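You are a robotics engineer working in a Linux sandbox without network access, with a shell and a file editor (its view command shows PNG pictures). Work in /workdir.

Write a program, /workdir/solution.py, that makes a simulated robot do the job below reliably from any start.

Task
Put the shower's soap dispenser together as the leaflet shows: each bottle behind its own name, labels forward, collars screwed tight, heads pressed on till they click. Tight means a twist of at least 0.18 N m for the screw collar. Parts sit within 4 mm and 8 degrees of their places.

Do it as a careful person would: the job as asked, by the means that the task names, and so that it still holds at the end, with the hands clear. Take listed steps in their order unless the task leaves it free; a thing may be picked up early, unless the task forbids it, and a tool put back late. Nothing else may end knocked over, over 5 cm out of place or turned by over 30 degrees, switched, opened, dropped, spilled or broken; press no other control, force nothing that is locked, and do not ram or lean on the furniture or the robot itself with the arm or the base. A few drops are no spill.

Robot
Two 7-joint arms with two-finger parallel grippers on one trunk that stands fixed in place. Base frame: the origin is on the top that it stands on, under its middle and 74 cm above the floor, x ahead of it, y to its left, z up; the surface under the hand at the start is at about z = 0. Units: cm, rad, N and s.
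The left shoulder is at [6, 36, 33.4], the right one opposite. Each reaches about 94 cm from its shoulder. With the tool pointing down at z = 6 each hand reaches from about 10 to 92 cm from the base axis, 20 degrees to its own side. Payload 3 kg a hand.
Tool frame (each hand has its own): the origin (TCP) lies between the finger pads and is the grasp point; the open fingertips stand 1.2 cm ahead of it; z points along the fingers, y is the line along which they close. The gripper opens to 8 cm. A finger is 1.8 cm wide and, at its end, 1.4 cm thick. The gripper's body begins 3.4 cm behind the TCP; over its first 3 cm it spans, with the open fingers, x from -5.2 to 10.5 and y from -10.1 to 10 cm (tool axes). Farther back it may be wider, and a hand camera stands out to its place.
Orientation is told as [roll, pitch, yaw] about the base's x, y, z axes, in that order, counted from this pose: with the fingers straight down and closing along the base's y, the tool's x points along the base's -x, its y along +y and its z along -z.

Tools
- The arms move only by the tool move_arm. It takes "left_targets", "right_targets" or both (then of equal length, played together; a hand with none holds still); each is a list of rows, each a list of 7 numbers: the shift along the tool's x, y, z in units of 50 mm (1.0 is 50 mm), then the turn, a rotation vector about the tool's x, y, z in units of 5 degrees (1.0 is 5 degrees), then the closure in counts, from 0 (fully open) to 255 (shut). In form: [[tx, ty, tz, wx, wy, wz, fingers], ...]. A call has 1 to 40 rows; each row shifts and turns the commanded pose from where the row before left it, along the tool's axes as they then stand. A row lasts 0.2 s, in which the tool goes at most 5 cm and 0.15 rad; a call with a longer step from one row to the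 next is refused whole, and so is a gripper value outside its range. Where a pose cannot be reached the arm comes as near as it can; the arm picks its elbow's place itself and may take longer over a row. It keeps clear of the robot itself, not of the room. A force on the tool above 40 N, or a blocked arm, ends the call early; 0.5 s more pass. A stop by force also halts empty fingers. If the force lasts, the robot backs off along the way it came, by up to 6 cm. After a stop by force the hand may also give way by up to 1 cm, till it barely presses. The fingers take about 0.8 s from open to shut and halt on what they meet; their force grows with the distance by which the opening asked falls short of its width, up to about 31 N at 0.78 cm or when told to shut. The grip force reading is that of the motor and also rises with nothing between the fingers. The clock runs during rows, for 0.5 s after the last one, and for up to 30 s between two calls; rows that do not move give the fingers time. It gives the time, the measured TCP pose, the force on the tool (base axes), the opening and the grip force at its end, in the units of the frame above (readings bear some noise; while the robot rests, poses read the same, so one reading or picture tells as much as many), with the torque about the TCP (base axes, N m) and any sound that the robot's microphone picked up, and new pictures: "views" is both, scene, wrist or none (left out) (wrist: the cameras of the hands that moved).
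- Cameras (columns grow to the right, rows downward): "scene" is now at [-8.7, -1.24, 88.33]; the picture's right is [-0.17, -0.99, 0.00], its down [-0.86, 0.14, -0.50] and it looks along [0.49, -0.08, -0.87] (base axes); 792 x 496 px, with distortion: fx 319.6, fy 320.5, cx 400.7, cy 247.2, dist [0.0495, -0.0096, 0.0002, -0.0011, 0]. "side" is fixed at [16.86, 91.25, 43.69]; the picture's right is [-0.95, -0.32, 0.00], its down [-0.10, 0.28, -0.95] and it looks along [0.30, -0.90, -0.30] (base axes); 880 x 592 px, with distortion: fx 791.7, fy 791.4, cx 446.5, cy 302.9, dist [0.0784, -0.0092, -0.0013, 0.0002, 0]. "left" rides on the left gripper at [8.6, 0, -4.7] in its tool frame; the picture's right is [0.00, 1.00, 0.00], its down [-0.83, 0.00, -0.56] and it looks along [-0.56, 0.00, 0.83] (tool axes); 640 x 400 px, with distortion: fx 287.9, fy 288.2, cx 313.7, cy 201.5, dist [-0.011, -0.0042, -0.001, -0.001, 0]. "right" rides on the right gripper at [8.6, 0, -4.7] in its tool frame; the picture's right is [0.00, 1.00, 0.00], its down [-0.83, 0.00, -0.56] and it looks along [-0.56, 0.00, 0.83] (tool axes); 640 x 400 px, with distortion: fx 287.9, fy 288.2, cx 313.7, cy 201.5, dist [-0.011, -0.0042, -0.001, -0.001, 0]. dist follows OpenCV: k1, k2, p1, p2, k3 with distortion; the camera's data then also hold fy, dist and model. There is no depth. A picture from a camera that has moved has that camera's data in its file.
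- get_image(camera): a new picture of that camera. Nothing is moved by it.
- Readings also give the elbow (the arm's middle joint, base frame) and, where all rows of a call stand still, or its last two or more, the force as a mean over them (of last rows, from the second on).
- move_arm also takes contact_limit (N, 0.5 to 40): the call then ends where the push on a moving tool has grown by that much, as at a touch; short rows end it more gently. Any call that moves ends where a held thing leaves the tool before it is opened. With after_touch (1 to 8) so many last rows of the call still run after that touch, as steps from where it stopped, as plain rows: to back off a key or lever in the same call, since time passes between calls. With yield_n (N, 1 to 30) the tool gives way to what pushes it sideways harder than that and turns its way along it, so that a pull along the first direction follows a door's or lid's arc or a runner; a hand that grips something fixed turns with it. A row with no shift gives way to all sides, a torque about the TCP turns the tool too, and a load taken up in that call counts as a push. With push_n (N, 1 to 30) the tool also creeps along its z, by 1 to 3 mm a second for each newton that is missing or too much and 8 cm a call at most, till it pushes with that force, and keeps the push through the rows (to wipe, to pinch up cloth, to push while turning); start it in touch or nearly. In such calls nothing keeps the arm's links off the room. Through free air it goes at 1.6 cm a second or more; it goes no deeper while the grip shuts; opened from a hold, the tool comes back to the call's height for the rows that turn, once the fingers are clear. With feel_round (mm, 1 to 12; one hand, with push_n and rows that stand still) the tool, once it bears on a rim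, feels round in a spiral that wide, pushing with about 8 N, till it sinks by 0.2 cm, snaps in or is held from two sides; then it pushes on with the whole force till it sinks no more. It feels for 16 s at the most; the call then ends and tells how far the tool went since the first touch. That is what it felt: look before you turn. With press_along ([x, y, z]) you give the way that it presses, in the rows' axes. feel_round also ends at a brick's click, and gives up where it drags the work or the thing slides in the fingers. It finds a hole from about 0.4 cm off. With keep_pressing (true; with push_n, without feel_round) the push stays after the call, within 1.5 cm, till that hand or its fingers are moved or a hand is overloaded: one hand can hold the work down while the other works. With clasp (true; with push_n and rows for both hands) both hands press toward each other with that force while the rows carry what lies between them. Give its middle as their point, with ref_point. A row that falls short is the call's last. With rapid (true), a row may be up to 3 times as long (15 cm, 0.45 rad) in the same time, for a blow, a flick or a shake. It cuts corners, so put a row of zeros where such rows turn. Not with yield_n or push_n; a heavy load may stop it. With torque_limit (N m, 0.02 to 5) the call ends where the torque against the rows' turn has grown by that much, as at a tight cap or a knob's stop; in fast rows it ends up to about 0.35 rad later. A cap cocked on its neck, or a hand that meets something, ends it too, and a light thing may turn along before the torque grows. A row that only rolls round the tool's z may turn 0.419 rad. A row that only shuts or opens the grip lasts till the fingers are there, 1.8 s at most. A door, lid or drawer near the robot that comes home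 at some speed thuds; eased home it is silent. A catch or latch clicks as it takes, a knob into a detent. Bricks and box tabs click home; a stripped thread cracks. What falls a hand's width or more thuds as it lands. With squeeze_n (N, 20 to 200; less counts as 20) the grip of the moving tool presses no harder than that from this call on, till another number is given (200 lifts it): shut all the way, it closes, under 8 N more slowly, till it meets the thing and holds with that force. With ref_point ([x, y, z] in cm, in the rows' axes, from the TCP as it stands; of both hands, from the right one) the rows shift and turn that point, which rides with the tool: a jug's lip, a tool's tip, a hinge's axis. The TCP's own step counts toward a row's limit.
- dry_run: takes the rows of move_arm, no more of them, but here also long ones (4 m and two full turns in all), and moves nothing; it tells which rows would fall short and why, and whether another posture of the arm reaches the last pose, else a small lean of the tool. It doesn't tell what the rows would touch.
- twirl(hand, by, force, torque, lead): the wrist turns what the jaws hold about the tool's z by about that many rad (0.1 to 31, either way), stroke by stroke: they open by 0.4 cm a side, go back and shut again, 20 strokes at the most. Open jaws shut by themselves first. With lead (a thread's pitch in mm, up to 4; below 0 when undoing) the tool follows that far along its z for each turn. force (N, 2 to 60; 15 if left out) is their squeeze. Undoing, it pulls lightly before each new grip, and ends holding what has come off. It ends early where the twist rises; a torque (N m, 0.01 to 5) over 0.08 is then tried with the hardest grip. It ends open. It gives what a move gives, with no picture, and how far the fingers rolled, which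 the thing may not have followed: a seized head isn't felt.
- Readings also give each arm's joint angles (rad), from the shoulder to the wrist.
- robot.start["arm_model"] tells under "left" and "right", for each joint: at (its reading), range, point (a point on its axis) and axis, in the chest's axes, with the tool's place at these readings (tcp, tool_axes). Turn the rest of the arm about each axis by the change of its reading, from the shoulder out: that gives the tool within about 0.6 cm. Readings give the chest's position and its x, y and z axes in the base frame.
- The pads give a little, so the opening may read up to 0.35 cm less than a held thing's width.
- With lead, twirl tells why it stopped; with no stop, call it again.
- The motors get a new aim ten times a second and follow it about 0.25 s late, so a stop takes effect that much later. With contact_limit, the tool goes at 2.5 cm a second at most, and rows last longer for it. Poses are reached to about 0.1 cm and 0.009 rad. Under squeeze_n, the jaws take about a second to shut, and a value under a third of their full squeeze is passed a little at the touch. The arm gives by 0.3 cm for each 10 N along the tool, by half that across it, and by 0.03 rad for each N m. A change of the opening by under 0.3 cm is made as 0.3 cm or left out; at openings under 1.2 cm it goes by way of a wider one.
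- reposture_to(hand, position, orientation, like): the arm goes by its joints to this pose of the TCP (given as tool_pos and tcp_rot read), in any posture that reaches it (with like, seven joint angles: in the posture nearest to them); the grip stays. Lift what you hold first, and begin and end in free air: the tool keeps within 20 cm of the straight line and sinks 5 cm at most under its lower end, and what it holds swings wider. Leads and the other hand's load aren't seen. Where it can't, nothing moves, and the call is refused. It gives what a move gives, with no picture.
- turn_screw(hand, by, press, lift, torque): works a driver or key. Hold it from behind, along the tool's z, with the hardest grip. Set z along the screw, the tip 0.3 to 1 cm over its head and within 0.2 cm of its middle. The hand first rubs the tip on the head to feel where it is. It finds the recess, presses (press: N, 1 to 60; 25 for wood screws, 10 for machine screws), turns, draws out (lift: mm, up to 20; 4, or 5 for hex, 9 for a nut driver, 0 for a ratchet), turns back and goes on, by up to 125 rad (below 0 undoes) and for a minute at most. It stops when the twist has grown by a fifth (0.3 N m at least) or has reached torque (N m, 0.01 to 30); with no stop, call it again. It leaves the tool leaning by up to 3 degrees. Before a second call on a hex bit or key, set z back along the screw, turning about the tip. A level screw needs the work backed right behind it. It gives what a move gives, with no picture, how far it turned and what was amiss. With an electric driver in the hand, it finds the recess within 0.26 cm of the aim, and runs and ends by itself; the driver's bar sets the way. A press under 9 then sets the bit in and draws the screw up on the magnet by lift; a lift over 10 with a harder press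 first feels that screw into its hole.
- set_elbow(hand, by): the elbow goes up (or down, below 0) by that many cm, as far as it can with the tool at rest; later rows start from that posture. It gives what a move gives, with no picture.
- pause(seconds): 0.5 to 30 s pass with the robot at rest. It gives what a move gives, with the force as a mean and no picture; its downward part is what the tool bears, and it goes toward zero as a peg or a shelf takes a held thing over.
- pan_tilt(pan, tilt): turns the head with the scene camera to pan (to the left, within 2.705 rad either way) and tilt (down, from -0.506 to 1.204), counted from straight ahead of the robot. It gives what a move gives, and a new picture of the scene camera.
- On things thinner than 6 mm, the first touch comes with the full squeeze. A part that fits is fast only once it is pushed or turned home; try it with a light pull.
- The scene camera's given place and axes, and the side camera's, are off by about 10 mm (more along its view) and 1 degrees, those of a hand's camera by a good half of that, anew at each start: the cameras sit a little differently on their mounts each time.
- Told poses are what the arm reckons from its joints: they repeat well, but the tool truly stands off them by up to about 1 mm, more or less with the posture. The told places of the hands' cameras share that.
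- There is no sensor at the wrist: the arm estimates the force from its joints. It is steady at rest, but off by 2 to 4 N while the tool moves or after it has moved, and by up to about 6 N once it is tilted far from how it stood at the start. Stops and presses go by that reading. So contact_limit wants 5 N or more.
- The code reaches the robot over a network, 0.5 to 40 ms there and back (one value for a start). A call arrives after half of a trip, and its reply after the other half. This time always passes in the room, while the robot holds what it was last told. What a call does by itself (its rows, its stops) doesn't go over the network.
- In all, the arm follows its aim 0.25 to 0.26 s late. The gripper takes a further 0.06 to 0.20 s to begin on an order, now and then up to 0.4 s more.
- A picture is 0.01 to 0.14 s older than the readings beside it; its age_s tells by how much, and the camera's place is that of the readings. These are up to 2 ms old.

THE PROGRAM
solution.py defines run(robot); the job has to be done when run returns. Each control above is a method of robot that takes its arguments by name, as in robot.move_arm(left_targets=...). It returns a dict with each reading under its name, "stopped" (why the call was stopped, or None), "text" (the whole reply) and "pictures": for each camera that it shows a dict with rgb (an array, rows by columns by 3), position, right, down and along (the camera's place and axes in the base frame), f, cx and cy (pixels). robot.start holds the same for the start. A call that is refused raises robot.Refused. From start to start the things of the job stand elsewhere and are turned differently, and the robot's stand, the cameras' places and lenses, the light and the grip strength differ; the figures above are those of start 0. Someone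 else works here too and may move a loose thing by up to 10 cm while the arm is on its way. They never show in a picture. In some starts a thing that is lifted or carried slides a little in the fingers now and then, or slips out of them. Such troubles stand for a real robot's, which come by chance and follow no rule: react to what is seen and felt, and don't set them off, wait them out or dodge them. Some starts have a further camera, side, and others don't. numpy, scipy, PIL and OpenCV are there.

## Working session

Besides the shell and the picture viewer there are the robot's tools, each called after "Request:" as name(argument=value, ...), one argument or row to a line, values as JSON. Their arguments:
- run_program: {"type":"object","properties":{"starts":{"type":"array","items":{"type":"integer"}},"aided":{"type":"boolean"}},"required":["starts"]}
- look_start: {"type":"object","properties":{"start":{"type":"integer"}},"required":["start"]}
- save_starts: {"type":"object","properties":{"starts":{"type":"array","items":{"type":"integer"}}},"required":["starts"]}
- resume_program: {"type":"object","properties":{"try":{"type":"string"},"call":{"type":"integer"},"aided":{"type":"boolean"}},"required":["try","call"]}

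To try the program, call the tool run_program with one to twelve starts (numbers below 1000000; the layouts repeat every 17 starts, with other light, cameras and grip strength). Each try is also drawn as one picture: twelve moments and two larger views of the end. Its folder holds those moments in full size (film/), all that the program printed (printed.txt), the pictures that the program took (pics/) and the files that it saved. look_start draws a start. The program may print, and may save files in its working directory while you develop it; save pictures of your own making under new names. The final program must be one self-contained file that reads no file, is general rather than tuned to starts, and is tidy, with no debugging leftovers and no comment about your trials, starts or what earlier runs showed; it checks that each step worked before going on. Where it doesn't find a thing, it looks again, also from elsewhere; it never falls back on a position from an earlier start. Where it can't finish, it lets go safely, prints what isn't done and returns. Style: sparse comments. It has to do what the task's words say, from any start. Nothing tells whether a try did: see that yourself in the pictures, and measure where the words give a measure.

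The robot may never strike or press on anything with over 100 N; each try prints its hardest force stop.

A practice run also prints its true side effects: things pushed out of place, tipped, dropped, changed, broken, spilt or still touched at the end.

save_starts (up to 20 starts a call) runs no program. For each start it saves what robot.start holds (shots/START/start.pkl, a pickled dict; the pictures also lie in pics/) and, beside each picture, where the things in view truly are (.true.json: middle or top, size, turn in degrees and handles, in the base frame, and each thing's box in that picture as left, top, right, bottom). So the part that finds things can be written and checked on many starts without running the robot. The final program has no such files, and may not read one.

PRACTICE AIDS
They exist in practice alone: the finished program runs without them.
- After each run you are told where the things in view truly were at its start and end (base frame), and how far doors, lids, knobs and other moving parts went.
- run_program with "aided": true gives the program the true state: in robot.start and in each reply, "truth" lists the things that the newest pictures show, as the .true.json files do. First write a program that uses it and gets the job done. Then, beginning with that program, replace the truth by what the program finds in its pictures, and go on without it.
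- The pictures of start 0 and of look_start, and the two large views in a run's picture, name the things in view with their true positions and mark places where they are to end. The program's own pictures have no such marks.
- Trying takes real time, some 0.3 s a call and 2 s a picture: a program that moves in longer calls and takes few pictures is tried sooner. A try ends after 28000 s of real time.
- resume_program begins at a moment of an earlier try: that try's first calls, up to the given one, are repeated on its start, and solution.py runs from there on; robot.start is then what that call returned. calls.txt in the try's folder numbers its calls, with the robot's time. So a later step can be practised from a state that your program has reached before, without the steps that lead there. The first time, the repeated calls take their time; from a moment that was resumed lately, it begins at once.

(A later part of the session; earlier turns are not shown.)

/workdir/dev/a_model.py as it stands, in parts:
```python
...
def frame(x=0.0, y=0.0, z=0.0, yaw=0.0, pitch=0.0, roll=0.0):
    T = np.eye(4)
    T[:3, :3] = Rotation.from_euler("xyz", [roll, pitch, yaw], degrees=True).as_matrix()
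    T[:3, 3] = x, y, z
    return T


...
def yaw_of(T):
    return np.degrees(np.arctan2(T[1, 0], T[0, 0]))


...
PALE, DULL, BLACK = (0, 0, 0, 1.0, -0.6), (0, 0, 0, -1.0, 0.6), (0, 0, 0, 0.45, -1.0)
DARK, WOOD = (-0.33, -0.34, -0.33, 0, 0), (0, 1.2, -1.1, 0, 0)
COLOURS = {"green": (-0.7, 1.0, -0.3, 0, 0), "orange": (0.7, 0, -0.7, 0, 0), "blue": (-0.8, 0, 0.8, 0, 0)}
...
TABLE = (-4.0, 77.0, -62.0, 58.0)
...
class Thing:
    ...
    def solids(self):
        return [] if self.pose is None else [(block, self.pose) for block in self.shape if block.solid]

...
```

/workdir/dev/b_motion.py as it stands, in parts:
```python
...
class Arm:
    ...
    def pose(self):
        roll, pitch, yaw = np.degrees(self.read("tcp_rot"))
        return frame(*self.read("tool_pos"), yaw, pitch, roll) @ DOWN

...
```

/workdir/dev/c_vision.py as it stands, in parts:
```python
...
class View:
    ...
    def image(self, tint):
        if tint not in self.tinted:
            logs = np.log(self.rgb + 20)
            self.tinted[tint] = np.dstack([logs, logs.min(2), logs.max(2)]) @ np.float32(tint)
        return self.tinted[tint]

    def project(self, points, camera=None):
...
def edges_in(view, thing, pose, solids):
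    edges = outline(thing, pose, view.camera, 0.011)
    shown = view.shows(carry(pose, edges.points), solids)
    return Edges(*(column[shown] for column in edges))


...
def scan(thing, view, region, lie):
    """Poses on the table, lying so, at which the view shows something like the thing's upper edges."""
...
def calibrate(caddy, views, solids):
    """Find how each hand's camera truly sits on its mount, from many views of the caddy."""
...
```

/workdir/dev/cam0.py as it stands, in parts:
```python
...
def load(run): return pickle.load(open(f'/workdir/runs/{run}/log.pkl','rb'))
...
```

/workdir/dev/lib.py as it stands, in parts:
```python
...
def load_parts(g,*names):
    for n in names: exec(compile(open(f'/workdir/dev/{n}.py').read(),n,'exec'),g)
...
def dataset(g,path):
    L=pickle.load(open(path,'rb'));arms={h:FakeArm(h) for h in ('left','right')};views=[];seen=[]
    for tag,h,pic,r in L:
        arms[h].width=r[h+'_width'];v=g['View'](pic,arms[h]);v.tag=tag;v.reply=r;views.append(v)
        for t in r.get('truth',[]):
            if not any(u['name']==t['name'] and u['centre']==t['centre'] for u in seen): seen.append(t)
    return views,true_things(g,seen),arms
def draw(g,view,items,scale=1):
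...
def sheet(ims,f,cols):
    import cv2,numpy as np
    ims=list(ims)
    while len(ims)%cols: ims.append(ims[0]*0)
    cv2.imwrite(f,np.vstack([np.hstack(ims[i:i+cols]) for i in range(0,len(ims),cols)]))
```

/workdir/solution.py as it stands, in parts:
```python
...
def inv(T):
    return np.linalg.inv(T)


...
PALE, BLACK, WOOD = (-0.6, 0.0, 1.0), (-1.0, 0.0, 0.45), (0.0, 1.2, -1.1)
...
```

```bash
cd /workdir && cat dev/c_vision.py && cat dev/lib.py && cat dev/t7.py && cat dev/e2.py
```

```text
# ---------------------------------------------------------------- seeing

Edges = namedtuple("Edges", "points normals tints")
Found = namedtuple("Found", "pose score seen")
TURNS = {"tray": 180, "stand": 180, "bottle": 90, "collar": 1, "pump": 1}


def sample(image, pixels):
    flat = pixels.reshape(-1, pixels.shape[-2], 2).astype(np.float32)
    values = cv2.remap(image, flat[..., 0], flat[..., 1], cv2.INTER_LINEAR, borderMode=cv2.BORDER_REPLICATE)
    return values.reshape(pixels.shape[:-1] + image.shape[2:])


def slopes(image, blur):
    """The gradient, levelled off so that a clear edge has a length of nearly one."""
    smooth = cv2.GaussianBlur(image, (0, 0), blur)
    slope = np.dstack([cv2.Sobel(smooth, cv2.CV_32F, 1, 0), cv2.Sobel(smooth, cv2.CV_32F, 0, 1)]) * (0.3 * blur + 0.15)
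    return slope / np.sqrt(slope[..., :1] ** 2 + slope[..., 1:] ** 2 + np.float32(0.03))


class View:
    def __init__(self, picture, arm):
        self.arm, self.lens, self.tinted = arm, picture, {}
        self.told = shifted(np.eye(4), picture["position"])
        self.told[:3, :3] = Rotation.from_matrix(np.array([picture[k] for k in ("right", "down", "along")]).T).as_matrix()
        self.rgb = cv2.GaussianBlur(picture["rgb"].astype(np.float32), (0, 0), 0.6)
        self.tool = self.told @ inv(MOUNT)
        self.fingers = [(block, self.tool) for block in fingers(arm.width)]

    @property
    def camera(self):
        return self.told @ self.arm.fix

    def image(self, tint):
        if tint not in self.tinted:
            logs = np.log(self.rgb + 20)
            self.tinted[tint] = np.dstack([logs, logs.min(2), logs.max(2)]) @ np.float32(tint)
        return self.tinted[tint]

    def project(self, points, camera=None):
        seen = carry(inv(self.camera if camera is None else camera), points)
        x, y = np.moveaxis(np.clip(seen[..., :2] / np.maximum(seen[..., 2:], 0.05), -2, 2), -1, 0)
        k1, k2, p1, p2, k3 = self.lens.get("dist", np.zeros(5))
        r = np.minimum(x * x + y * y, 2.5)
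        gain = 1 + r * (k1 + r * (k2 + r * k3))
        u = self.lens["f"] * (x * gain + 2 * p1 * x * y + p2 * (r + 2 * x * x)) + self.lens["cx"]
        v = self.lens.get("fy", self.lens["f"]) * (y * gain + 2 * p2 * x * y + p1 * (r + 2 * y * y)) + self.lens["cy"]
        return np.stack([u, v], -1)

    def inside(self, pixels):
        return ((pixels > 4) & (pixels < np.array(self.rgb.shape[1::-1]) - 5)).all(-1)

    def shows(self, points, solids):
        shown = self.inside(self.project(points))
        if shown.any():
            shown[shown] = ~hidden(points[shown], self.camera[:3, 3], solids + self.fingers)
        return shown


def outline(thing, pose, camera, spacing):
    """Points along the thing's edges, in its own frame, and the way out of it in the picture."""
    eye, parts = carry(inv(pose), camera[:3, 3]), [(np.zeros((0, 3)), np.zeros((0, 2)), np.zeros((0, 5)))]
    for block in thing.shape:
        seen = carry(inv(camera) @ pose, block.corners)
        facing = block.solid or unit(eye - block.pose[:3, 3]) @ block.pose[:3, 2] > 0.15
        if block.tint is None or seen[:, 2].min() < 1 or not facing:
            continue
        flat = seen[:, :2] / seen[:, 2:]
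        ring = cv2.convexHull(flat.astype(np.float32), returnPoints=False)[:, 0]
        sides = flat[np.roll(ring, -1)] - flat[ring]
        marks = np.r_[0, np.linalg.norm(sides, axis=1).cumsum()]
        place = np.interp(np.arange(0, marks[-1], max(spacing, marks[-1] / 1500)), marks, np.arange(len(marks)))
        side, part = place.astype(int), place[:, None] % 1
        a, b = ring[side], np.roll(ring, -1)[side]
        near, far = (1 - part) / seen[a, 2:], part / seen[b, 2:]
        points = (near * block.corners[a] + far * block.corners[b]) / (near + far)
        normals = unit(sides[side, ::-1] * [1, -1])
        others = [(other, np.eye(4)) for other in thing.shape if other.solid and other is not block]
        keep = ~hidden(points, eye, others, 0.03)
        if block.solid:
            keep &= ~hidden(points, 2 * points - eye, [solid for solid in others if solid[0].tint == block.tint], -0.05)
        parts.append((points[keep], normals[keep], np.tile(block.tint, (keep.sum(), 1))))
    return Edges(*map(np.vstack, zip(*parts)))


def edges_in(view, thing, pose, solids):
    edges = outline(thing, pose, view.camera, 0.011)
    shown = view.shows(carry(pose, edges.points), solids)
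    return Edges(*(column[shown] for column in edges))


def by_tint(edges):
    return [(tint, (edges.tints == tint).all(1)) for tint in set(map(tuple, edges.tints.tolist()))]


def measure(view, edges, pixels):
    """How far out from each pixel the edge truly lies, and how clear it is."""
    steps = np.arange(-4.5, 4.6, 0.5)
    probes = pixels[:, None] + steps[:, None] * edges.normals[:, None]
    levels = np.zeros(probes.shape[:2])
    for tint, some in by_tint(edges):
        levels[some] = sample(view.image(tint), probes[some])
    colours = sample(view.rgb, probes)
    clear = np.clip((levels[:, :-4] - levels[:, 4:]) / 0.09 - 0.15, 0, 1)
    steep = np.linalg.norm(colours[:, :-4] - colours[:, 4:], axis=2)
    peaks = (steep[:, 1:-1] >= steep[:, :-2]) & (steep[:, 1:-1] > steep[:, 2:])
    merit = peaks * (clear * np.sqrt(steep) * np.exp(-steps[2:-2] ** 2 / 10))[:, 1:-1]
    each, best = np.arange(len(pixels)), merit.argmax(1) + 1
    before, at, after = (steep[each, best + k] for k in (-1, 0, 1))
    shift = np.clip(0.25 * (after - before) / np.maximum(2 * at - before - after, 1e-6), -0.25, 0.25)
    return steps[best + 2] + shift, clear[each, best] * (merit.max(1) > 0)


class Match:
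    """A thing's edges in one view, and how they move with each way in which its pose is free."""

    def __init__(self, view, thing, pose, solids, pivot, freedoms):
        self.view, self.edges = view, edges_in(view, thing, pose, solids)
        points = carry(pose, self.edges.points)
        self.pixels = view.project(points)
        nudged = [view.project(carry(pivot @ twist(way / 100) @ inv(pivot), points)) for way in freedoms]
        self.moves = 100 * (np.stack(nudged, -1) - self.pixels[..., None])
        self.across = np.einsum("nd,ndk->nk", self.edges.normals, self.moves)

    def scores(self, trials, blur, every):
        total = np.zeros(len(trials))
        for tint, some in by_tint(self.edges):
            some = np.flatnonzero(some)[::every]
            pixels = self.pixels[some] + np.einsum("ndk,tk->tnd", self.moves[some], trials, optimize=True)
            total -= np.einsum("tnd,nd->t", sample(slopes(self.view.image(tint), blur), pixels), self.edges.normals[some])
        return total * every


def fit(thing, views, solids, guess, doubt, pivot=None):
    """The pose near the guess at which the thing's edges meet those in the views.

    doubt tells how far off the guess may be, along (cm) and about (degrees) the pivot's axes."""
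    pivot = guess if pivot is None else pivot
    freedoms = np.diag(np.r_[doubt[:3], np.radians(doubt[3:])])[np.flatnonzero(doubt)]
    amount, reach, rounds = np.zeros(len(freedoms)), np.inf, 0
    while True:
        pose = pivot @ twist(amount @ freedoms) @ inv(pivot) @ guess
        matches = [Match(view, thing, pose, solids, pivot @ twist(amount @ freedoms), freedoms) for view in views]
        matches = [match for match in matches if len(match.pixels) > 5]
        if not matches:
            return Found(guess, 0.0, 0)
        across = np.vstack([match.across for match in matches])
        _, spread, axes = np.linalg.svd(across / np.sqrt(len(across)), full_matrices=False)
        spans = np.minimum(1.2 * spread, reach)
        if spans.max() > 1.6:
            step = next(s for s in 1.1 ** np.arange(80) if np.prod(2 * np.round(spans / s) + 1) < 2500)
            grid = [np.arange(-n, n + 1) * step for n in np.round(spans / step)]
            trials = np.array(list(product(*grid))) / np.maximum(spread, 1e-6) @ axes
            every = len(across) // 130 + 1
            scores = sum(match.scores(trials, np.clip(0.55 * step, 0.8, 9), every) for match in matches) / len(across)
            amount = amount + trials[(scores - 0.04 * ((amount + trials) ** 2).sum(1)).argmax()]
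            reach = min(1.3 * step, 0.6 * spans.max())
            continue
        offsets, clear = map(np.concatenate, zip(*(measure(m.view, m.edges, m.pixels) for m in matches)))
        if rounds == 4:
            return Found(pose, (clear * np.exp(-(offsets / 1.6) ** 4)).mean(), len(offsets))
        change = np.zeros(len(amount))
        for scale in (1.5, 0.8, 0.6):
            weights = clear / (1 + ((offsets - across @ change) / scale) ** 2) * 40 / max(len(offsets), 15)
            normal = across.T @ (weights[:, None] * across) + 2 * np.eye(len(amount))
            change = np.linalg.solve(normal, across.T @ (weights * offsets) - 2 * amount)
        amount, reach, rounds = amount + change, 0.0, rounds + 1


def scan(thing, view, region, lie):
    """Poses on the table, lying so, at which the view shows something like the thing's upper edges."""
    radius = np.linalg.norm(carry(lie, thing.skin())[:, :2], axis=1).max()
    cell = float(np.clip(radius / 22, 0.22, 1.0))
    edges = outline(thing, lie, frame(z=70.0, roll=180), max(radius / 400, 0.005))
    points, normals = carry(lie, edges.points), np.c_[edges.normals * [1, -1], np.zeros(len(edges.normals))]
    pad = int(radius / cell) + 3
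    xs, ys = (np.arange(low - pad * cell, high + pad * cell, cell) for low, high in (region[:2], region[2:]))
    ground, shape = np.stack(np.meshgrid(xs, ys, 0.0), -1)[:, :, 0], (len(ys) - 2 * pad, len(xs) - 2 * pad)
    keys = [(tuple(tint), round(z / cell) * cell) for tint, z in zip(edges.tints.tolist(), points[:, 2])]
    layers, grain = {}, cell * view.lens["f"] / view.camera[2, 3]
    for tint, z in set(keys):
        pixels = view.project(ground + z * UP)
        flat = sample(cv2.GaussianBlur(view.image(tint), (0, 0), 0.4 * grain), pixels)
        layers[tint, z] = np.ascontiguousarray(np.moveaxis(slopes(flat, 1.0), 2, 0)) * view.inside(pixels)
    turns = TURNS.get(thing.kind, 360) if lie[2, 2] > 0.99 or lie[2, 2] < -0.99 else 360
    best, best_yaw = np.zeros(shape, np.float32), np.zeros(shape)
    for yaw in np.arange(0, turns, np.degrees(2.2 * cell / radius)):
        total, cells = np.zeros(shape, np.float32), np.round(carry(frame(yaw=yaw), points) / cell).astype(int) + pad
        for key, (i, j, _), (nx, ny, _) in zip(keys, cells, np.float32(carry(frame(yaw=yaw), normals))):
            layer = layers[key][:, j:j + shape[0], i:i + shape[1]]
            total -= nx * layer[0] + ny * layer[1]
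        best_yaw[total > best], best = yaw, np.maximum(best, total)
    peaks = np.argwhere((best == maximum_filter(best, int(2.0 / cell) | 1)) & (best > 0.12 * len(keys)))
    return [(best[j, i] / len(keys), frame(xs[i + pad], ys[j + pad], 0.0, best_yaw[j, i]) @ lie) for j, i in peaks]


def calibrate(caddy, views, solids):
    """Find how each hand's camera truly sits on its mount, from many views of the caddy."""
    sightings, arms = [], list(dict.fromkeys(view.arm for view in views))
    for view in views:
        found = fit(caddy, [view], solids, caddy.pose, (2.0, 2.0, 0, 0, 0, 4))
        found = fit(caddy, [view], solids, found.pose, (0.5, 0.5, 1.0, 2, 2, 2))
        if found.score > 0.5 and found.seen > 60:
            edges = edges_in(view, caddy, found.pose, solids)
            pixels = view.project(carry(found.pose, edges.points))
            offsets, clear = measure(view, edges, pixels)
            sightings.append((view, edges, pixels + offsets[:, None] * edges.normals, clear * np.sqrt(30 / len(clear))))

    def misfit(x):
        pose, fixes, own = caddy.pose @ frame(x[0], x[1], 0.0, x[2]), x[3:15].reshape(2, 6), x[15:].reshape(-1, 6)
        errors = [(fixes / np.repeat([2.0, 0.04], 3)).ravel(), (own / np.repeat([0.08, 0.003], 3)).ravel()]
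        for (view, edges, pixels, weights), slack in zip(sightings, own):
            camera = view.told @ twist(fixes[arms.index(view.arm)] + slack)
            off = ((view.project(carry(pose, edges.points), camera) - pixels) * edges.normals).sum(1)
            errors.append(weights * off / (1 + (off / 0.7) ** 2) ** 0.25)
        return np.concatenate(errors)

    x = least_squares(misfit, np.zeros(15 + 6 * len(sightings)), x_scale="jac", max_nfev=25).x
    caddy.pose = caddy.pose @ frame(x[0], x[1], 0.0, x[2])
    for arm, fix in zip(arms, x[3:15].reshape(2, 6)):
        arm.fix = twist(fix)
    return [view for view, *_ in sightings]
import pickle,json,time,sys,glob,os
def load_parts(g,*names):
    for n in names: exec(compile(open(f'/workdir/dev/{n}.py').read(),n,'exec'),g)
class Fake:
    class Refused(Exception): pass
    def __init__(s,start): s.start=start
def true_things(g,T):
    import numpy as np
    Thing,frame=g['Thing'],g['frame'];out=[]
    for t in T:
        n=t['name'];c=t['centre'];z=t['foot_top_z'][0];P=frame(c[0],c[1],z,t['yaw'])
        if 'caddy' in n: th=Thing('caddy',P)
        elif 'tray' in n: th=Thing('tray',P)
        elif 'bottle' in n: th=Thing('bottle',P,n.split()[0])
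        elif 'dip pump' in n: th=Thing('pump',P@frame(z=10.8))
        elif 'collar' in n: th=Thing('collar',P)
        elif 'head' in n: th=Thing('head',P@frame(y=1.5))
        elif 'stand' in n: th=Thing('stand',P)
        elif 'leaflet' in n: th=Thing('leaflet',P)
        else: continue
        th.tilt=t['tilt'];out.append(th)
    return out
def layout(s):
    seen=[]
    for f in sorted(glob.glob(f'/workdir/shots/{s%17}/pics/*.true.json')):
        for t in json.load(open(f))['things']:
            if not any(u['name']==t['name'] and u['centre']==t['centre'] for u in seen): seen.append(t)
    return seen
class FakeArm:
    def __init__(s,name):
        import numpy as np
        s.name=name;s.fix=np.eye(4);s.width=8.0
def dataset(g,path):
    L=pickle.load(open(path,'rb'));arms={h:FakeArm(h) for h in ('left','right')};views=[];seen=[]
    for tag,h,pic,r in L:
        arms[h].width=r[h+'_width'];v=g['View'](pic,arms[h]);v.tag=tag;v.reply=r;views.append(v)
        for t in r.get('truth',[]):
            if not any(u['name']==t['name'] and u['centre']==t['centre'] for u in seen): seen.append(t)
    return views,true_things(g,seen),arms
def draw(g,view,items,scale=1):
    import cv2,numpy as np
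    im=cv2.resize(view.lens['rgb'][...,::-1].copy(),None,fx=scale,fy=scale,interpolation=cv2.INTER_CUBIC)
    for thing,pose,solids in items:
        e=g['edges_in'](view,thing,pose,solids)
        if not len(e.points): continue
        px=view.project(g['carry'](pose,e.points));o,c=g['measure'](view,e,px)
        for p,oo,cc in zip(px,o,c):
            q=((p+.5)*scale-.5).round().astype(int);im[max(q[1]-scale//2,0):q[1]+1,max(q[0]-scale//2,0):q[0]+1]=(0,255,0) if cc>.5 and abs(oo)<1.3 else (0,0,255)
    return im
def sheet(ims,f,cols):
    import cv2,numpy as np
    ims=list(ims)
    while len(ims)%cols: ims.append(ims[0]*0)
    cv2.imwrite(f,np.vstack([np.hstack(ims[i:i+cols]) for i in range(0,len(ims),cols)]))
from lib import *
load_parts(globals(),'a_model','b_motion','c_vision')
np.set_printoptions(precision=3,suppress=True,linewidth=170)
for f in sys.argv[1:]:
    views,T,arms=dataset(globals(),f'/workdir/runs/{f}/log.pkl')
    tc=[t for t in T if t.kind=='caddy'][0];c=Thing('caddy',tc.pose@frame(.7,-.5,0,1));t0=time.time()
    used=calibrate(c,views,[])
    print(f,len(used),'caddy err',(inv(tc.pose)@c.pose)[:2,3],round(yaw_of(inv(tc.pose)@c.pose),2),[np.r_[a.fix[:3,3],Rotation.from_matrix(a.fix[:3,:3]).as_rotvec(degrees=True)] for a in arms.values()],round(time.time()-t0,1))
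    for t in T:
        so=[s for u in T if u is not t for s in u.solids()];t0=time.time()
        r=fit(t,views,so,t.pose@frame(.4,.3,0,2),(.8,.8,0,0,0,5 if t.kind not in('collar','pump') else 0));d=inv(t.pose)@r.pose
        print('  ',t.name,d[:2,3],round(yaw_of(d),1),round(r.score,2),r.seen,round(time.time()-t0,2));t.pose=r.pose
    sheet([draw(globals(),v,[(t,t.pose,[s for u in T if u is not t for s in u.solids()]) for t in T],1) for v in views[:9]],'/workdir/v/a.png',3)

import sys; sys.path.insert(0,'/workdir/dev')
import lib, pickle
def run(robot):
    rig=Rig(robot);log=[]
    def look(arm,tag):
        t=rig.reading['time_s']
        r=arm.send(2*[[0.0]*6+[arm.closure]],views='wrist')
        log.append((tag,arm.name,r['pictures'][arm.name],{k:v for k,v in r.items() if k!='pictures'}))

    SHAPES['lid']=[Block(84,125,0,27,x=40)]
    lid=Thing('lid',np.eye(4));rig.things=[lid]
    for arm in rig.arms: arm.rise(max(38-arm.aim[2,3],0))
    for arm,side in zip(rig.arms,(1,-1)):
        for x in (22,48):
            if arm.visit(vantages([x,side*20,0],48,[0],[34])): look(arm,'survey')
    T=lib.true_things(globals(),[t for e in log for t in e[3]['truth']]+robot.start['truth'])
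    caddy=[t for t in T if t.kind=='caddy'][0];leaf=[t for t in T if t.kind=='leaflet'][0]
    SHAPES['lid']=[Block(84,125,0,16.5,x=40)]
    rig.things=[Thing('lid',np.eye(4)),leaf]
    for arm in rig.arms[::-1]:
        for yaw in (-120,0,120):
            yaws=yaw+np.arange(-45,46,15);leans=(0,15)
            if arm.visit(vantages(caddy.pose[:3,3]+3.6*UP,27,yaws,leans),np.repeat(((yaws-yaw)/30)**2,2)): look(arm,'calib')
    pickle.dump(log,open('log.pkl','wb'))
```

```bash
cd /workdir; ls runs; ls v | head -30
```

```text
002_start1
003_start0
004_start0
005_start0
006_start0
007_start0
008_start0
009_start1
009_start15
010_start17
010_start19
010_start20
010_start21
010_start22
010_start23
010_start24
010_start25
010_start26
010_start27
010_start28
010_start29
a.png
b.png
s0.png
s1.png
sc0.png
sc1.png
sc2.png
```

View /workdir/start0/pics/000_scene.png

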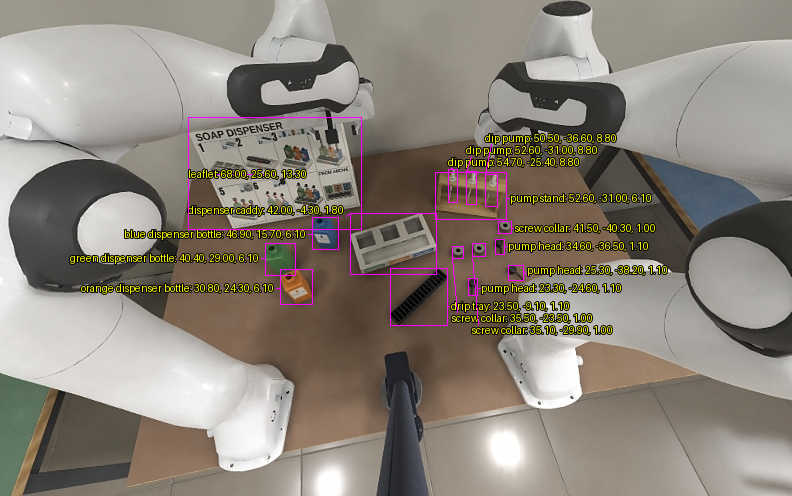

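View /workdir/v/a.png

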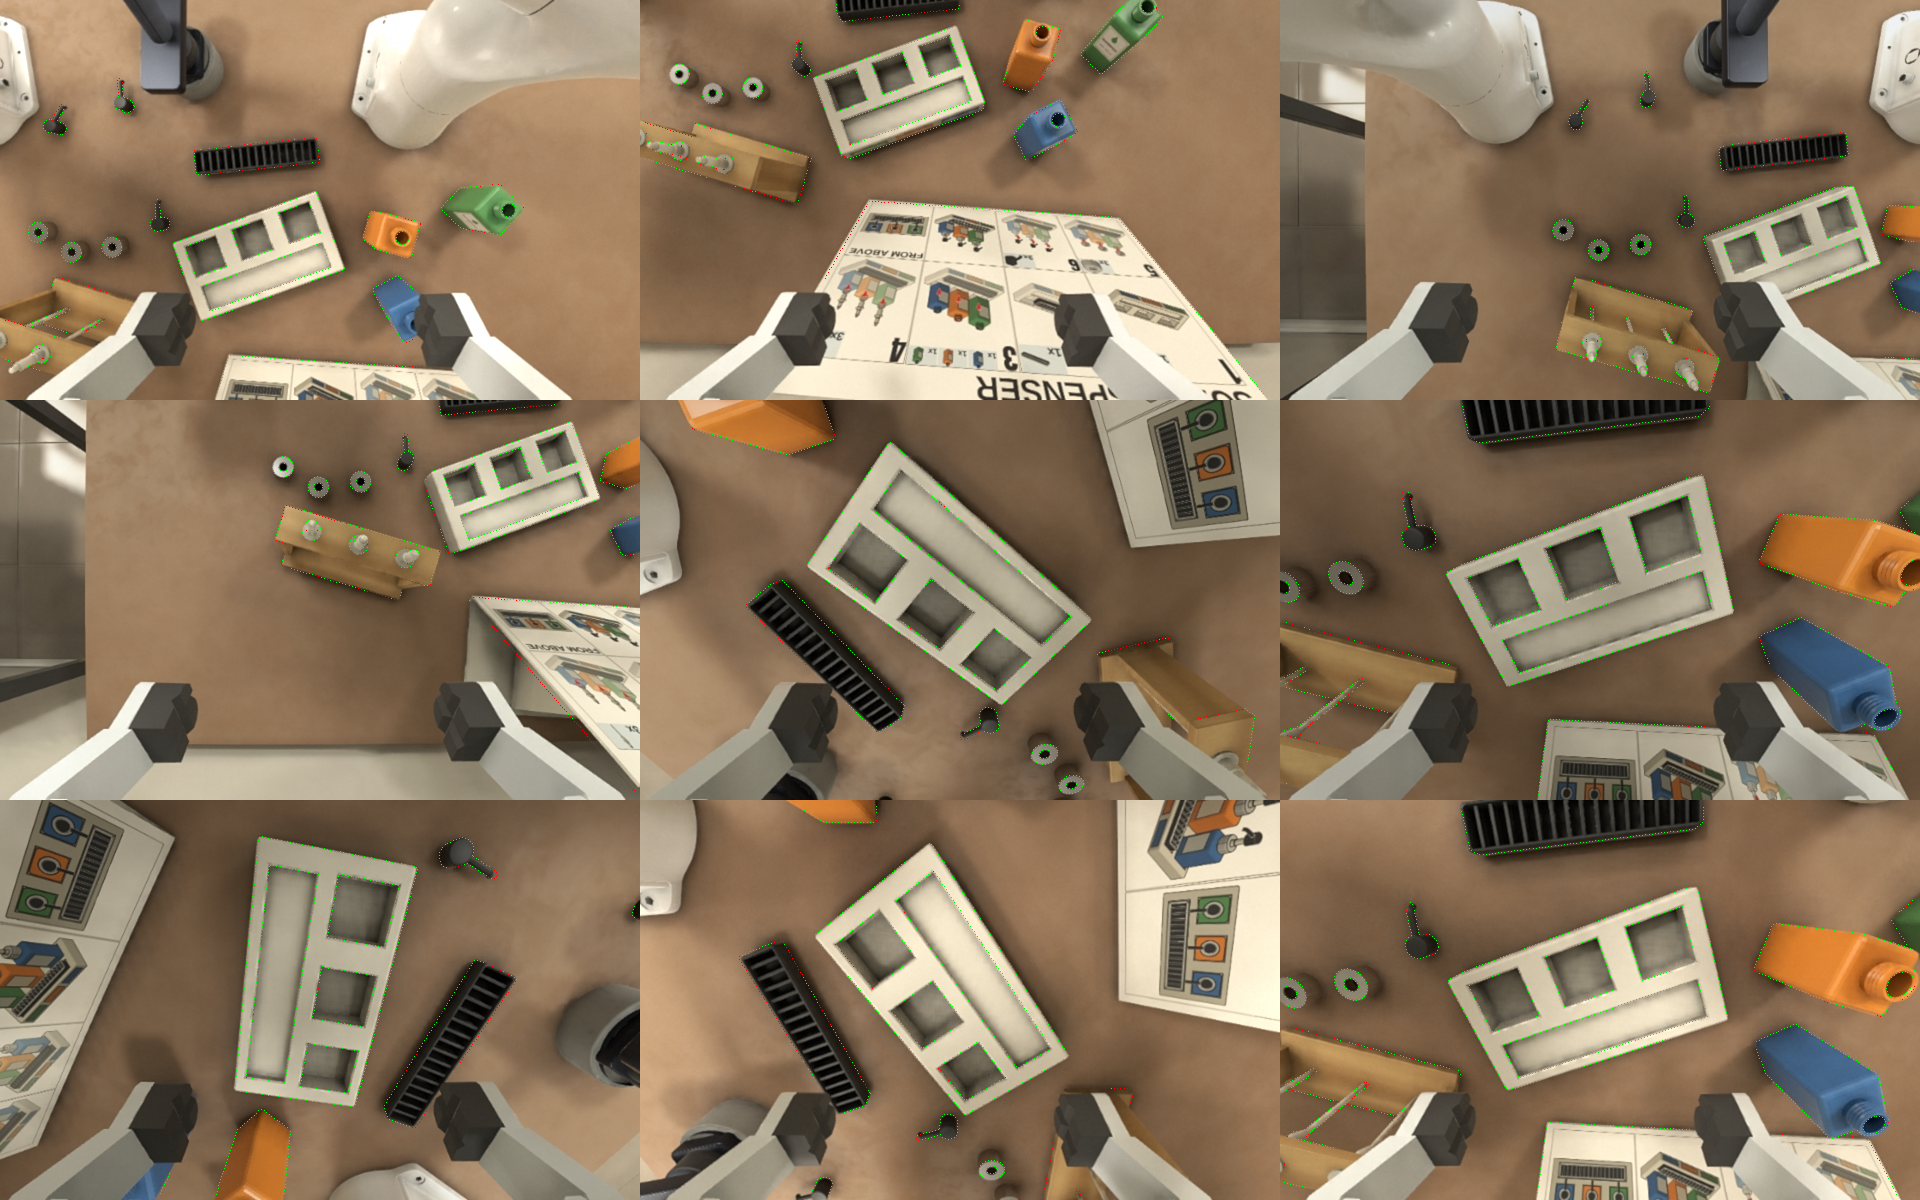

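```bash
cd /workdir/dev && cat > t8.py <<'E'
from lib import *
load_parts(globals(),'a_model','b_motion','c_vision')
np.set_printoptions(precision=2,suppress=True,linewidth=170)
for f in sorted(glob.glob('/workdir/runs/009_*/log.pkl')+glob.glob('/workdir/runs/010_*/log.pkl')):
    views,T,arms=dataset(globals(),f)
    tc=[t for t in T if t.kind=='caddy'][0];c=Thing('caddy',tc.pose@frame(.7,-.5,0,1));t0=time.time()
    used=calibrate(c,views,[])
    pickle.dump({h:a.fix for h,a in arms.items()},open(f.replace('log.pkl','fix.pkl'),'wb'))
    out={}
    for t in T:
        so=[s for u in T if u is not t for s in u.solids()]
        r=fit(t,views,so,t.pose@frame(.4,.3,0,2),(.8,.8,0,0,0,5 if t.kind not in('collar','pump') else 0));d=inv(t.pose)@r.pose
        out.setdefault(t.kind,[]).append((np.linalg.norm(d[:2,3]),abs(yaw_of(d)) if t.kind not in('collar','pump') else 0,r.score))
    print(f.split('/')[-2],len(views),len(used),' '.join(f"{k[:4]} {max(e[0] for e in v):.2f}/{max(e[1] for e in v):.0f}/{min(e[2] for e in v):.2f}" for k,v in sorted(out.items())))
E
time python t8.py
```

```text
009_start1 10 9 bott 0.23/1/0.81 cadd 0.05/0/0.91 coll 0.12/0/0.94 head 0.14/1/0.81 leaf 0.52/0/0.69 pump 1.14/0/0.19 stan 0.17/0/0.39 tray 0.21/0/0.83
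009_start15 10 10 bott 0.13/2/0.84 cadd 0.12/0/0.97 coll 0.10/0/0.98 head 0.12/1/0.83 leaf 0.21/0/0.73 pump 0.15/0/0.81 stan 0.08/0/0.44 tray 0.22/0/0.67
010_start17 10 10 bott 0.12/1/0.79 cadd 0.13/0/0.85 coll 0.18/0/0.91 head 0.16/2/0.82 leaf 0.27/0/0.78 pump 0.40/0/0.57 stan 0.17/1/0.46 tray 0.12/0/0.67
010_start19 10 10 bott 0.11/1/0.78 cadd 0.03/0/0.96 coll 0.15/0/0.99 head 0.15/2/0.85 leaf 0.16/1/0.57 pump 0.25/0/0.81 stan 0.15/0/0.55 tray 0.10/0/0.83
010_start20 10 10 bott 0.21/0/0.83 cadd 0.09/0/0.96 coll 0.15/0/0.95 head 0.21/2/0.84 leaf 0.56/0/0.85 pump 0.14/0/0.38 stan 0.13/0/0.40 tray 0.25/0/0.79
010_start21 10 10 bott 0.12/2/0.85 cadd 0.07/0/0.96 coll 0.22/0/0.98 head 0.17/3/0.78 leaf 0.13/0/0.87 pump 0.16/0/0.62 stan 0.24/0/0.45 tray 0.04/0/0.62
010_start22 10 10 bott 0.11/1/0.84 cadd 0.12/0/0.95 coll 0.18/0/0.90 head 0.22/2/0.88 leaf 0.29/0/0.79 pump 0.26/0/0.47 stan 0.26/0/0.44 tray 0.09/0/0.64
010_start23 10 10 bott 0.11/1/0.84 cadd 0.03/0/0.96 coll 0.12/0/0.94 head 0.12/2/0.86 leaf 0.31/0/0.83 pump 0.13/0/0.58 stan 0.16/1/0.47 tray 0.11/1/0.76
010_start24 10 10 bott 0.20/1/0.87 cadd 0.04/0/0.96 coll 0.17/0/0.98 head 0.19/2/0.85 leaf 0.24/0/0.68 pump 0.19/0/0.65 stan 0.21/0/0.43 tray 0.09/0/0.79
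010_start25 10 10 bott 0.20/1/0.71 cadd 0.14/0/0.95 coll 0.06/0/0.94 head 0.15/2/0.87 leaf 0.61/0/0.72 pump 0.10/0/0.70 stan 0.12/0/0.37 tray 0.21/0/0.83
010_start26 10 9 bott 0.15/1/0.85 cadd 0.06/0/0.97 coll 0.07/0/0.98 head 0.05/2/0.85 leaf 0.49/0/0.64 pump 0.05/0/0.48 stan 0.03/0/0.44 tray 0.06/1/0.78
010_start27 10 10 bott 0.13/1/0.82 cadd 0.05/1/0.94 coll 0.09/0/0.96 head 0.09/2/0.82 leaf 0.06/0/0.86 pump 0.23/0/0.52 stan 0.23/0/0.41 tray 0.04/0/0.72
010_start28 10 9 bott 0.14/1/0.84 cadd 0.15/0/0.97 coll 0.18/0/0.98 head 0.15/2/0.74 leaf 0.52/0/0.80 pump 0.36/0/0.37 stan 0.12/1/0.44 tray 0.05/0/0.76
010_start29 10 10 bott 0.17/2/0.85 cadd 0.06/0/0.93 coll 0.13/0/0.99 head 0.15/2/0.84 leaf 0.25/0/0.79 pump 0.11/0/0.69 stan 0.20/0/0.42 tray 0.23/0/0.77
real	1m37.473s
user	2m10.078s
sys	0m1.564s
```

```bash
cd /workdir/dev && cat > t9.py <<'E'
from lib import *
load_parts(globals(),'a_model','b_motion','c_vision')
ims=[]
for f in ['009_start1','010_start17','010_start20','010_start25','010_start28']:
    f=f'/workdir/runs/{f}/log.pkl'
    views,T,arms=dataset(globals(),f)
    for h,x in pickle.load(open(f.replace('log.pkl','fix.pkl'),'rb')).items(): arms[h].fix=x
    st=[t for t in T if t.kind=='stand'][0]
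    v=max(views[:4],key=lambda v:len(edges_in(v,st,st.pose,[]).points)-0.3*np.linalg.norm(v.project(st.pose[:3,3]+[0,0,6])-[320,200]))
    c=v.project(st.pose[:3,3]+[0,0,6]);x,y=int(np.clip(c[0]-110,0,420)),int(np.clip(c[1]-75,0,250))
    a=draw(globals(),v,[(st,st.pose,[])],2)[2*y:2*y+300,2*x:2*x+440]
    ims.append(a)
    for t in (WOOD,(0,1,-.6,0,0),(-.5,1.5,-1,0,0)):
        g=v.image(t)[y:y+150,x:x+220];g=np.clip((g-np.median(g))*400+110,0,255).astype(np.uint8)
        ims.append(cv2.resize(np.dstack([g]*3),None,fx=2,fy=2))
sheet(ims,'/workdir/v/a.png',4)
E
python t9.py
```

```text
(no output)
```

View /workdir/v/a.png

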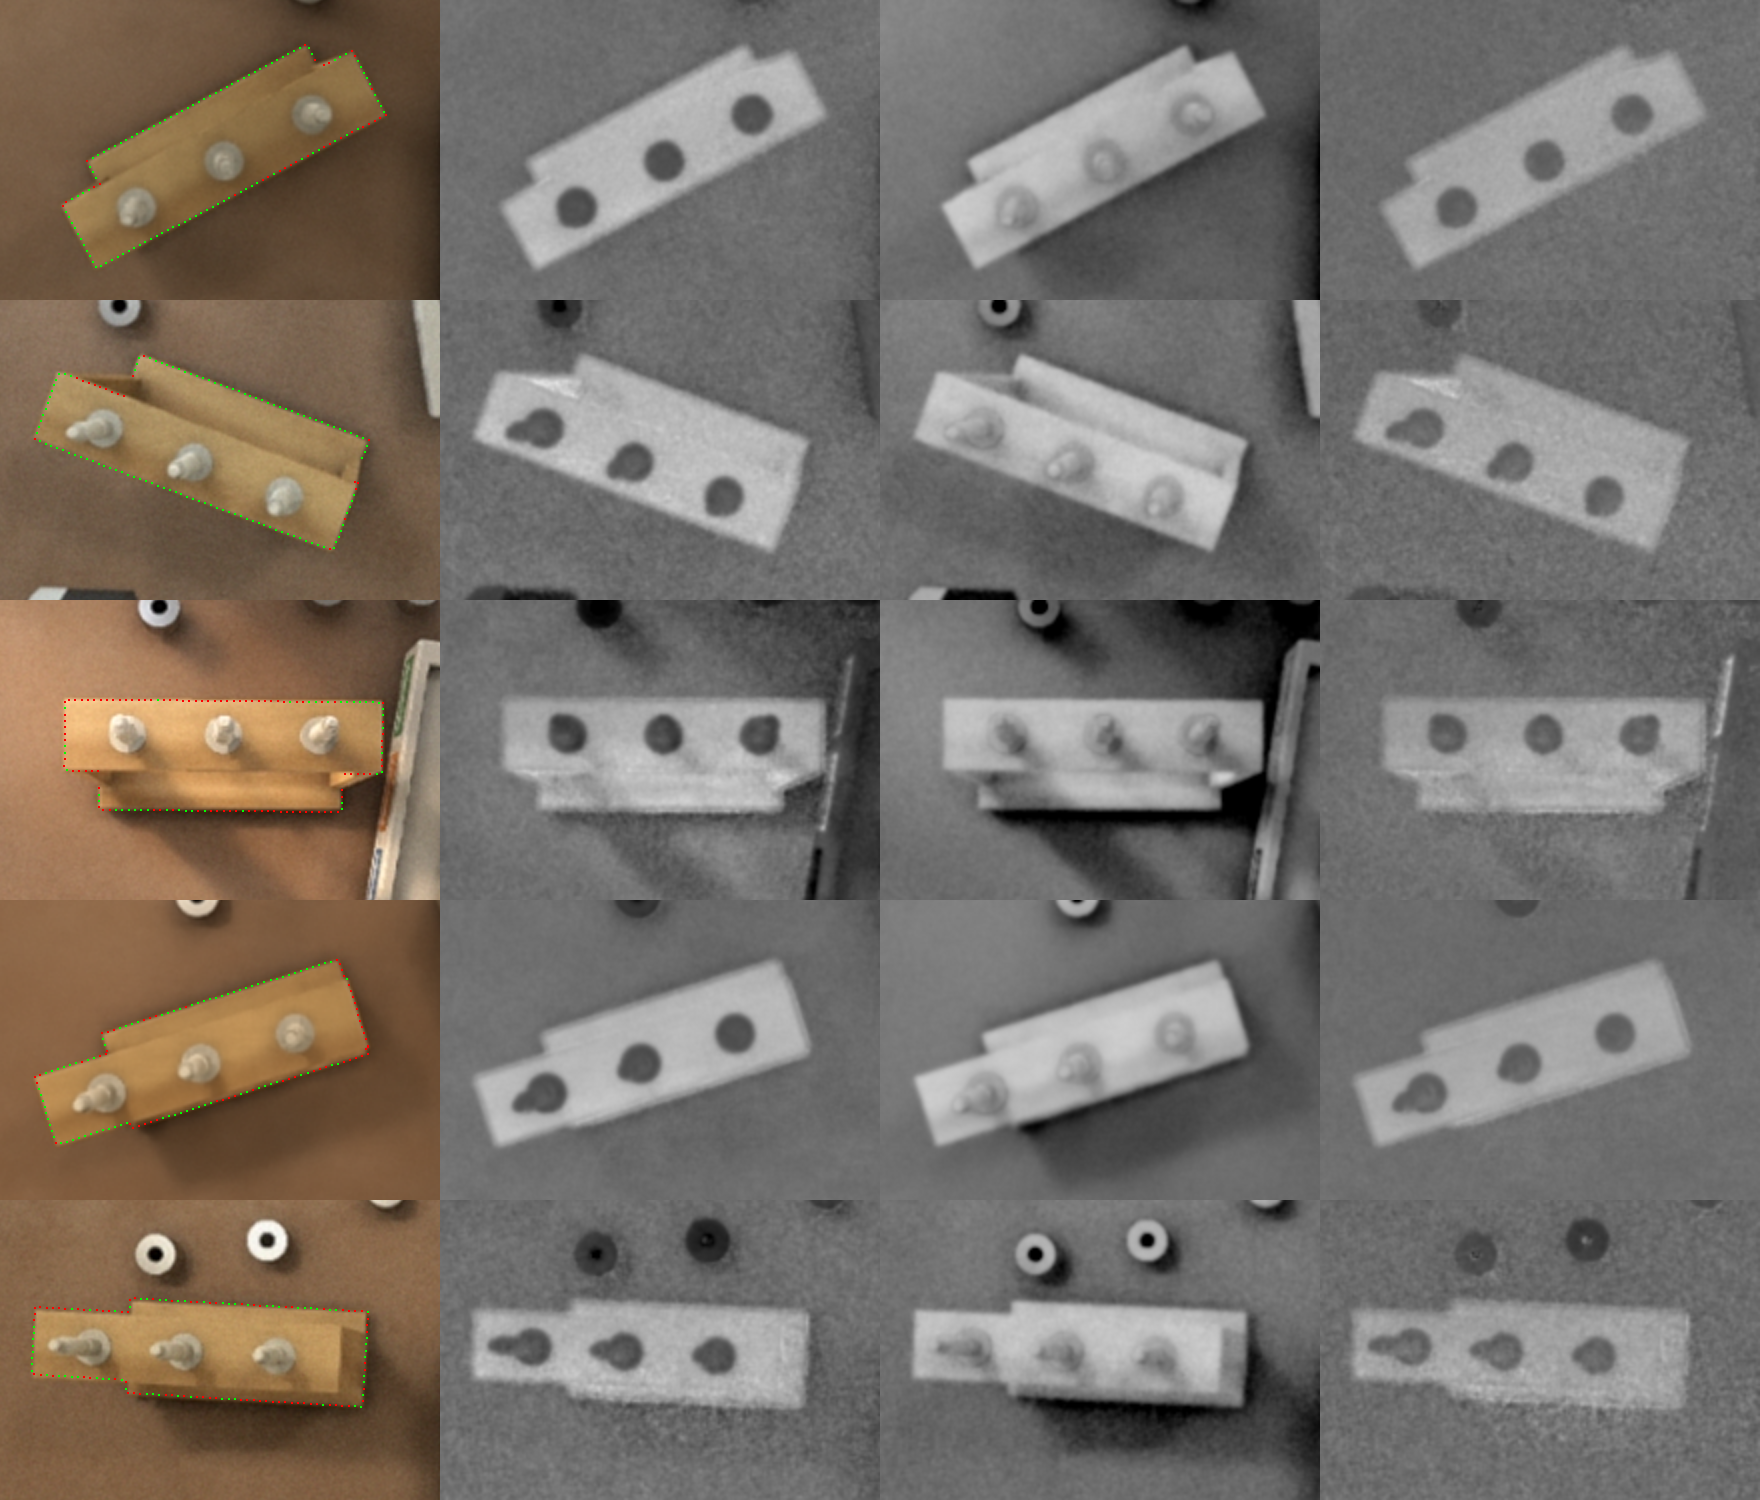

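```bash
cd /workdir/dev && sed -i 's/(0, 1.2, -1.1, 0, 0)/(0, 2.3, -1.8, 0, 0)/' a_model.py && cat > t10.py <<'E'
from lib import *
load_parts(globals(),'a_model','b_motion','c_vision')
def get(f,fix=True):
    views,T,arms=dataset(globals(),f)
    if fix:
        for h,x in pickle.load(open(f.replace('log.pkl','fix.pkl'),'rb')).items(): arms[h].fix=x
    return views,T
if __name__=='__main__':
  for f in sorted(glob.glob('/workdir/runs/009_*/log.pkl')+glob.glob('/workdir/runs/010_*/log.pkl'))[:int(sys.argv[1])]:
    views,T=get(f);print(f.split('/')[-2])
    for name in dict.fromkeys(t.name for t in T if t.kind!='pump'):
        same=[t for t in T if t.name==name];t0=time.time()
        pk=sorted((p for v in views[:4] for p in scan(same[0],v,TABLE,np.eye(4))),key=lambda p:-p[0])
        def ok(p,t):
            tn=TURNS.get(t.kind,360);d=inv(t.pose)@p
            return np.linalg.norm(d[:2,3])<1.5 and abs((yaw_of(d)+tn/2)%tn-tn/2)<15
        false=[p[0] for p in pk if not any(np.linalg.norm((inv(t.pose)@p[1])[:2,3])<2 for t in same)]
        print('   ',name,[round(float(max([p[0] for p in pk if ok(p[1],t)],default=0)),2) for t in same],'false',np.round(false[:4],2),len(pk),round(time.time()-t0,1))
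E
time python t10.py 3
```

```text
009_start1
    caddy [0.62] false [0.47 0.44 0.4  0.4 ] 958 0.6
    tray [0.95] false [0.68 0.67 0.67 0.65] 1140 0.3
    green bottle [0.81] false [0.73 0.73 0.51 0.41] 382 0.6
    orange bottle [0.73] false [0.39 0.39 0.38 0.37] 532 0.6
    blue bottle [0.94] false [0.78 0.78 0.53 0.52] 616 0.6
    collar [0.96, 0.93, 0.95] false [0.69 0.64 0.6  0.51] 878 0.3
    head [0.74, 0.8, 0.74] false [0.77 0.75 0.74 0.72] 919 0.9
    leaflet [0.36] false [0.49 0.48 0.48 0.44] 690 0.3
    stand [0.81] false [0.58 0.57 0.56 0.54] 945 0.3
009_start15
    caddy [0.66] false [0.46 0.46 0.45 0.43] 1290 0.7
    tray [0.95] false [0.67 0.65 0.65 0.63] 1178 0.3
    green bottle [0.77] false [0.67 0.57 0.47 0.42] 459 0.6
    orange bottle [0.74] false [0.58 0.49 0.41 0.39] 696 0.6
    blue bottle [0.88] false [0.72 0.53 0.52 0.48] 706 0.6
    collar [0.94, 0.93, 0.95] false [0.7  0.69 0.64 0.61] 1186 0.3
    head [0.79, 0.76, 0.8] false [0.76 0.73 0.72 0.72] 1119 0.9
    leaflet [0.42] false [0.41 0.38 0.37 0.36] 820 0.3
    stand [0.71] false [0.57 0.55 0.54 0.52] 1013 0.3
010_start17
    caddy [0.78] false [0.53 0.5  0.49 0.49] 1026 0.7
    tray [0.94] false [0.58 0.57 0.56 0.56] 1043 0.3
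    green bottle [0.81] false [0.75 0.58 0.46 0.44] 443 0.6
    orange bottle [0.92] false [0.52 0.52 0.47 0.46] 652 0.6
    blue bottle [0.95] false [0.77 0.73 0.52 0.51] 627 0.6
    collar [0.93, 0.95, 0.93] false [0.61 0.59 0.57 0.56] 983 0.3
    head [0.81, 0.78, 0.77] false [0.76 0.74 0.74 0.74] 931 0.9
    leaflet [0.4] false [0.4  0.35 0.34 0.34] 773 0.3
    stand [0.62] false [0.5  0.45 0.44 0.41] 957 0.3
real	0m13.954s
user	0m13.892s
sys	0m0.284s
```

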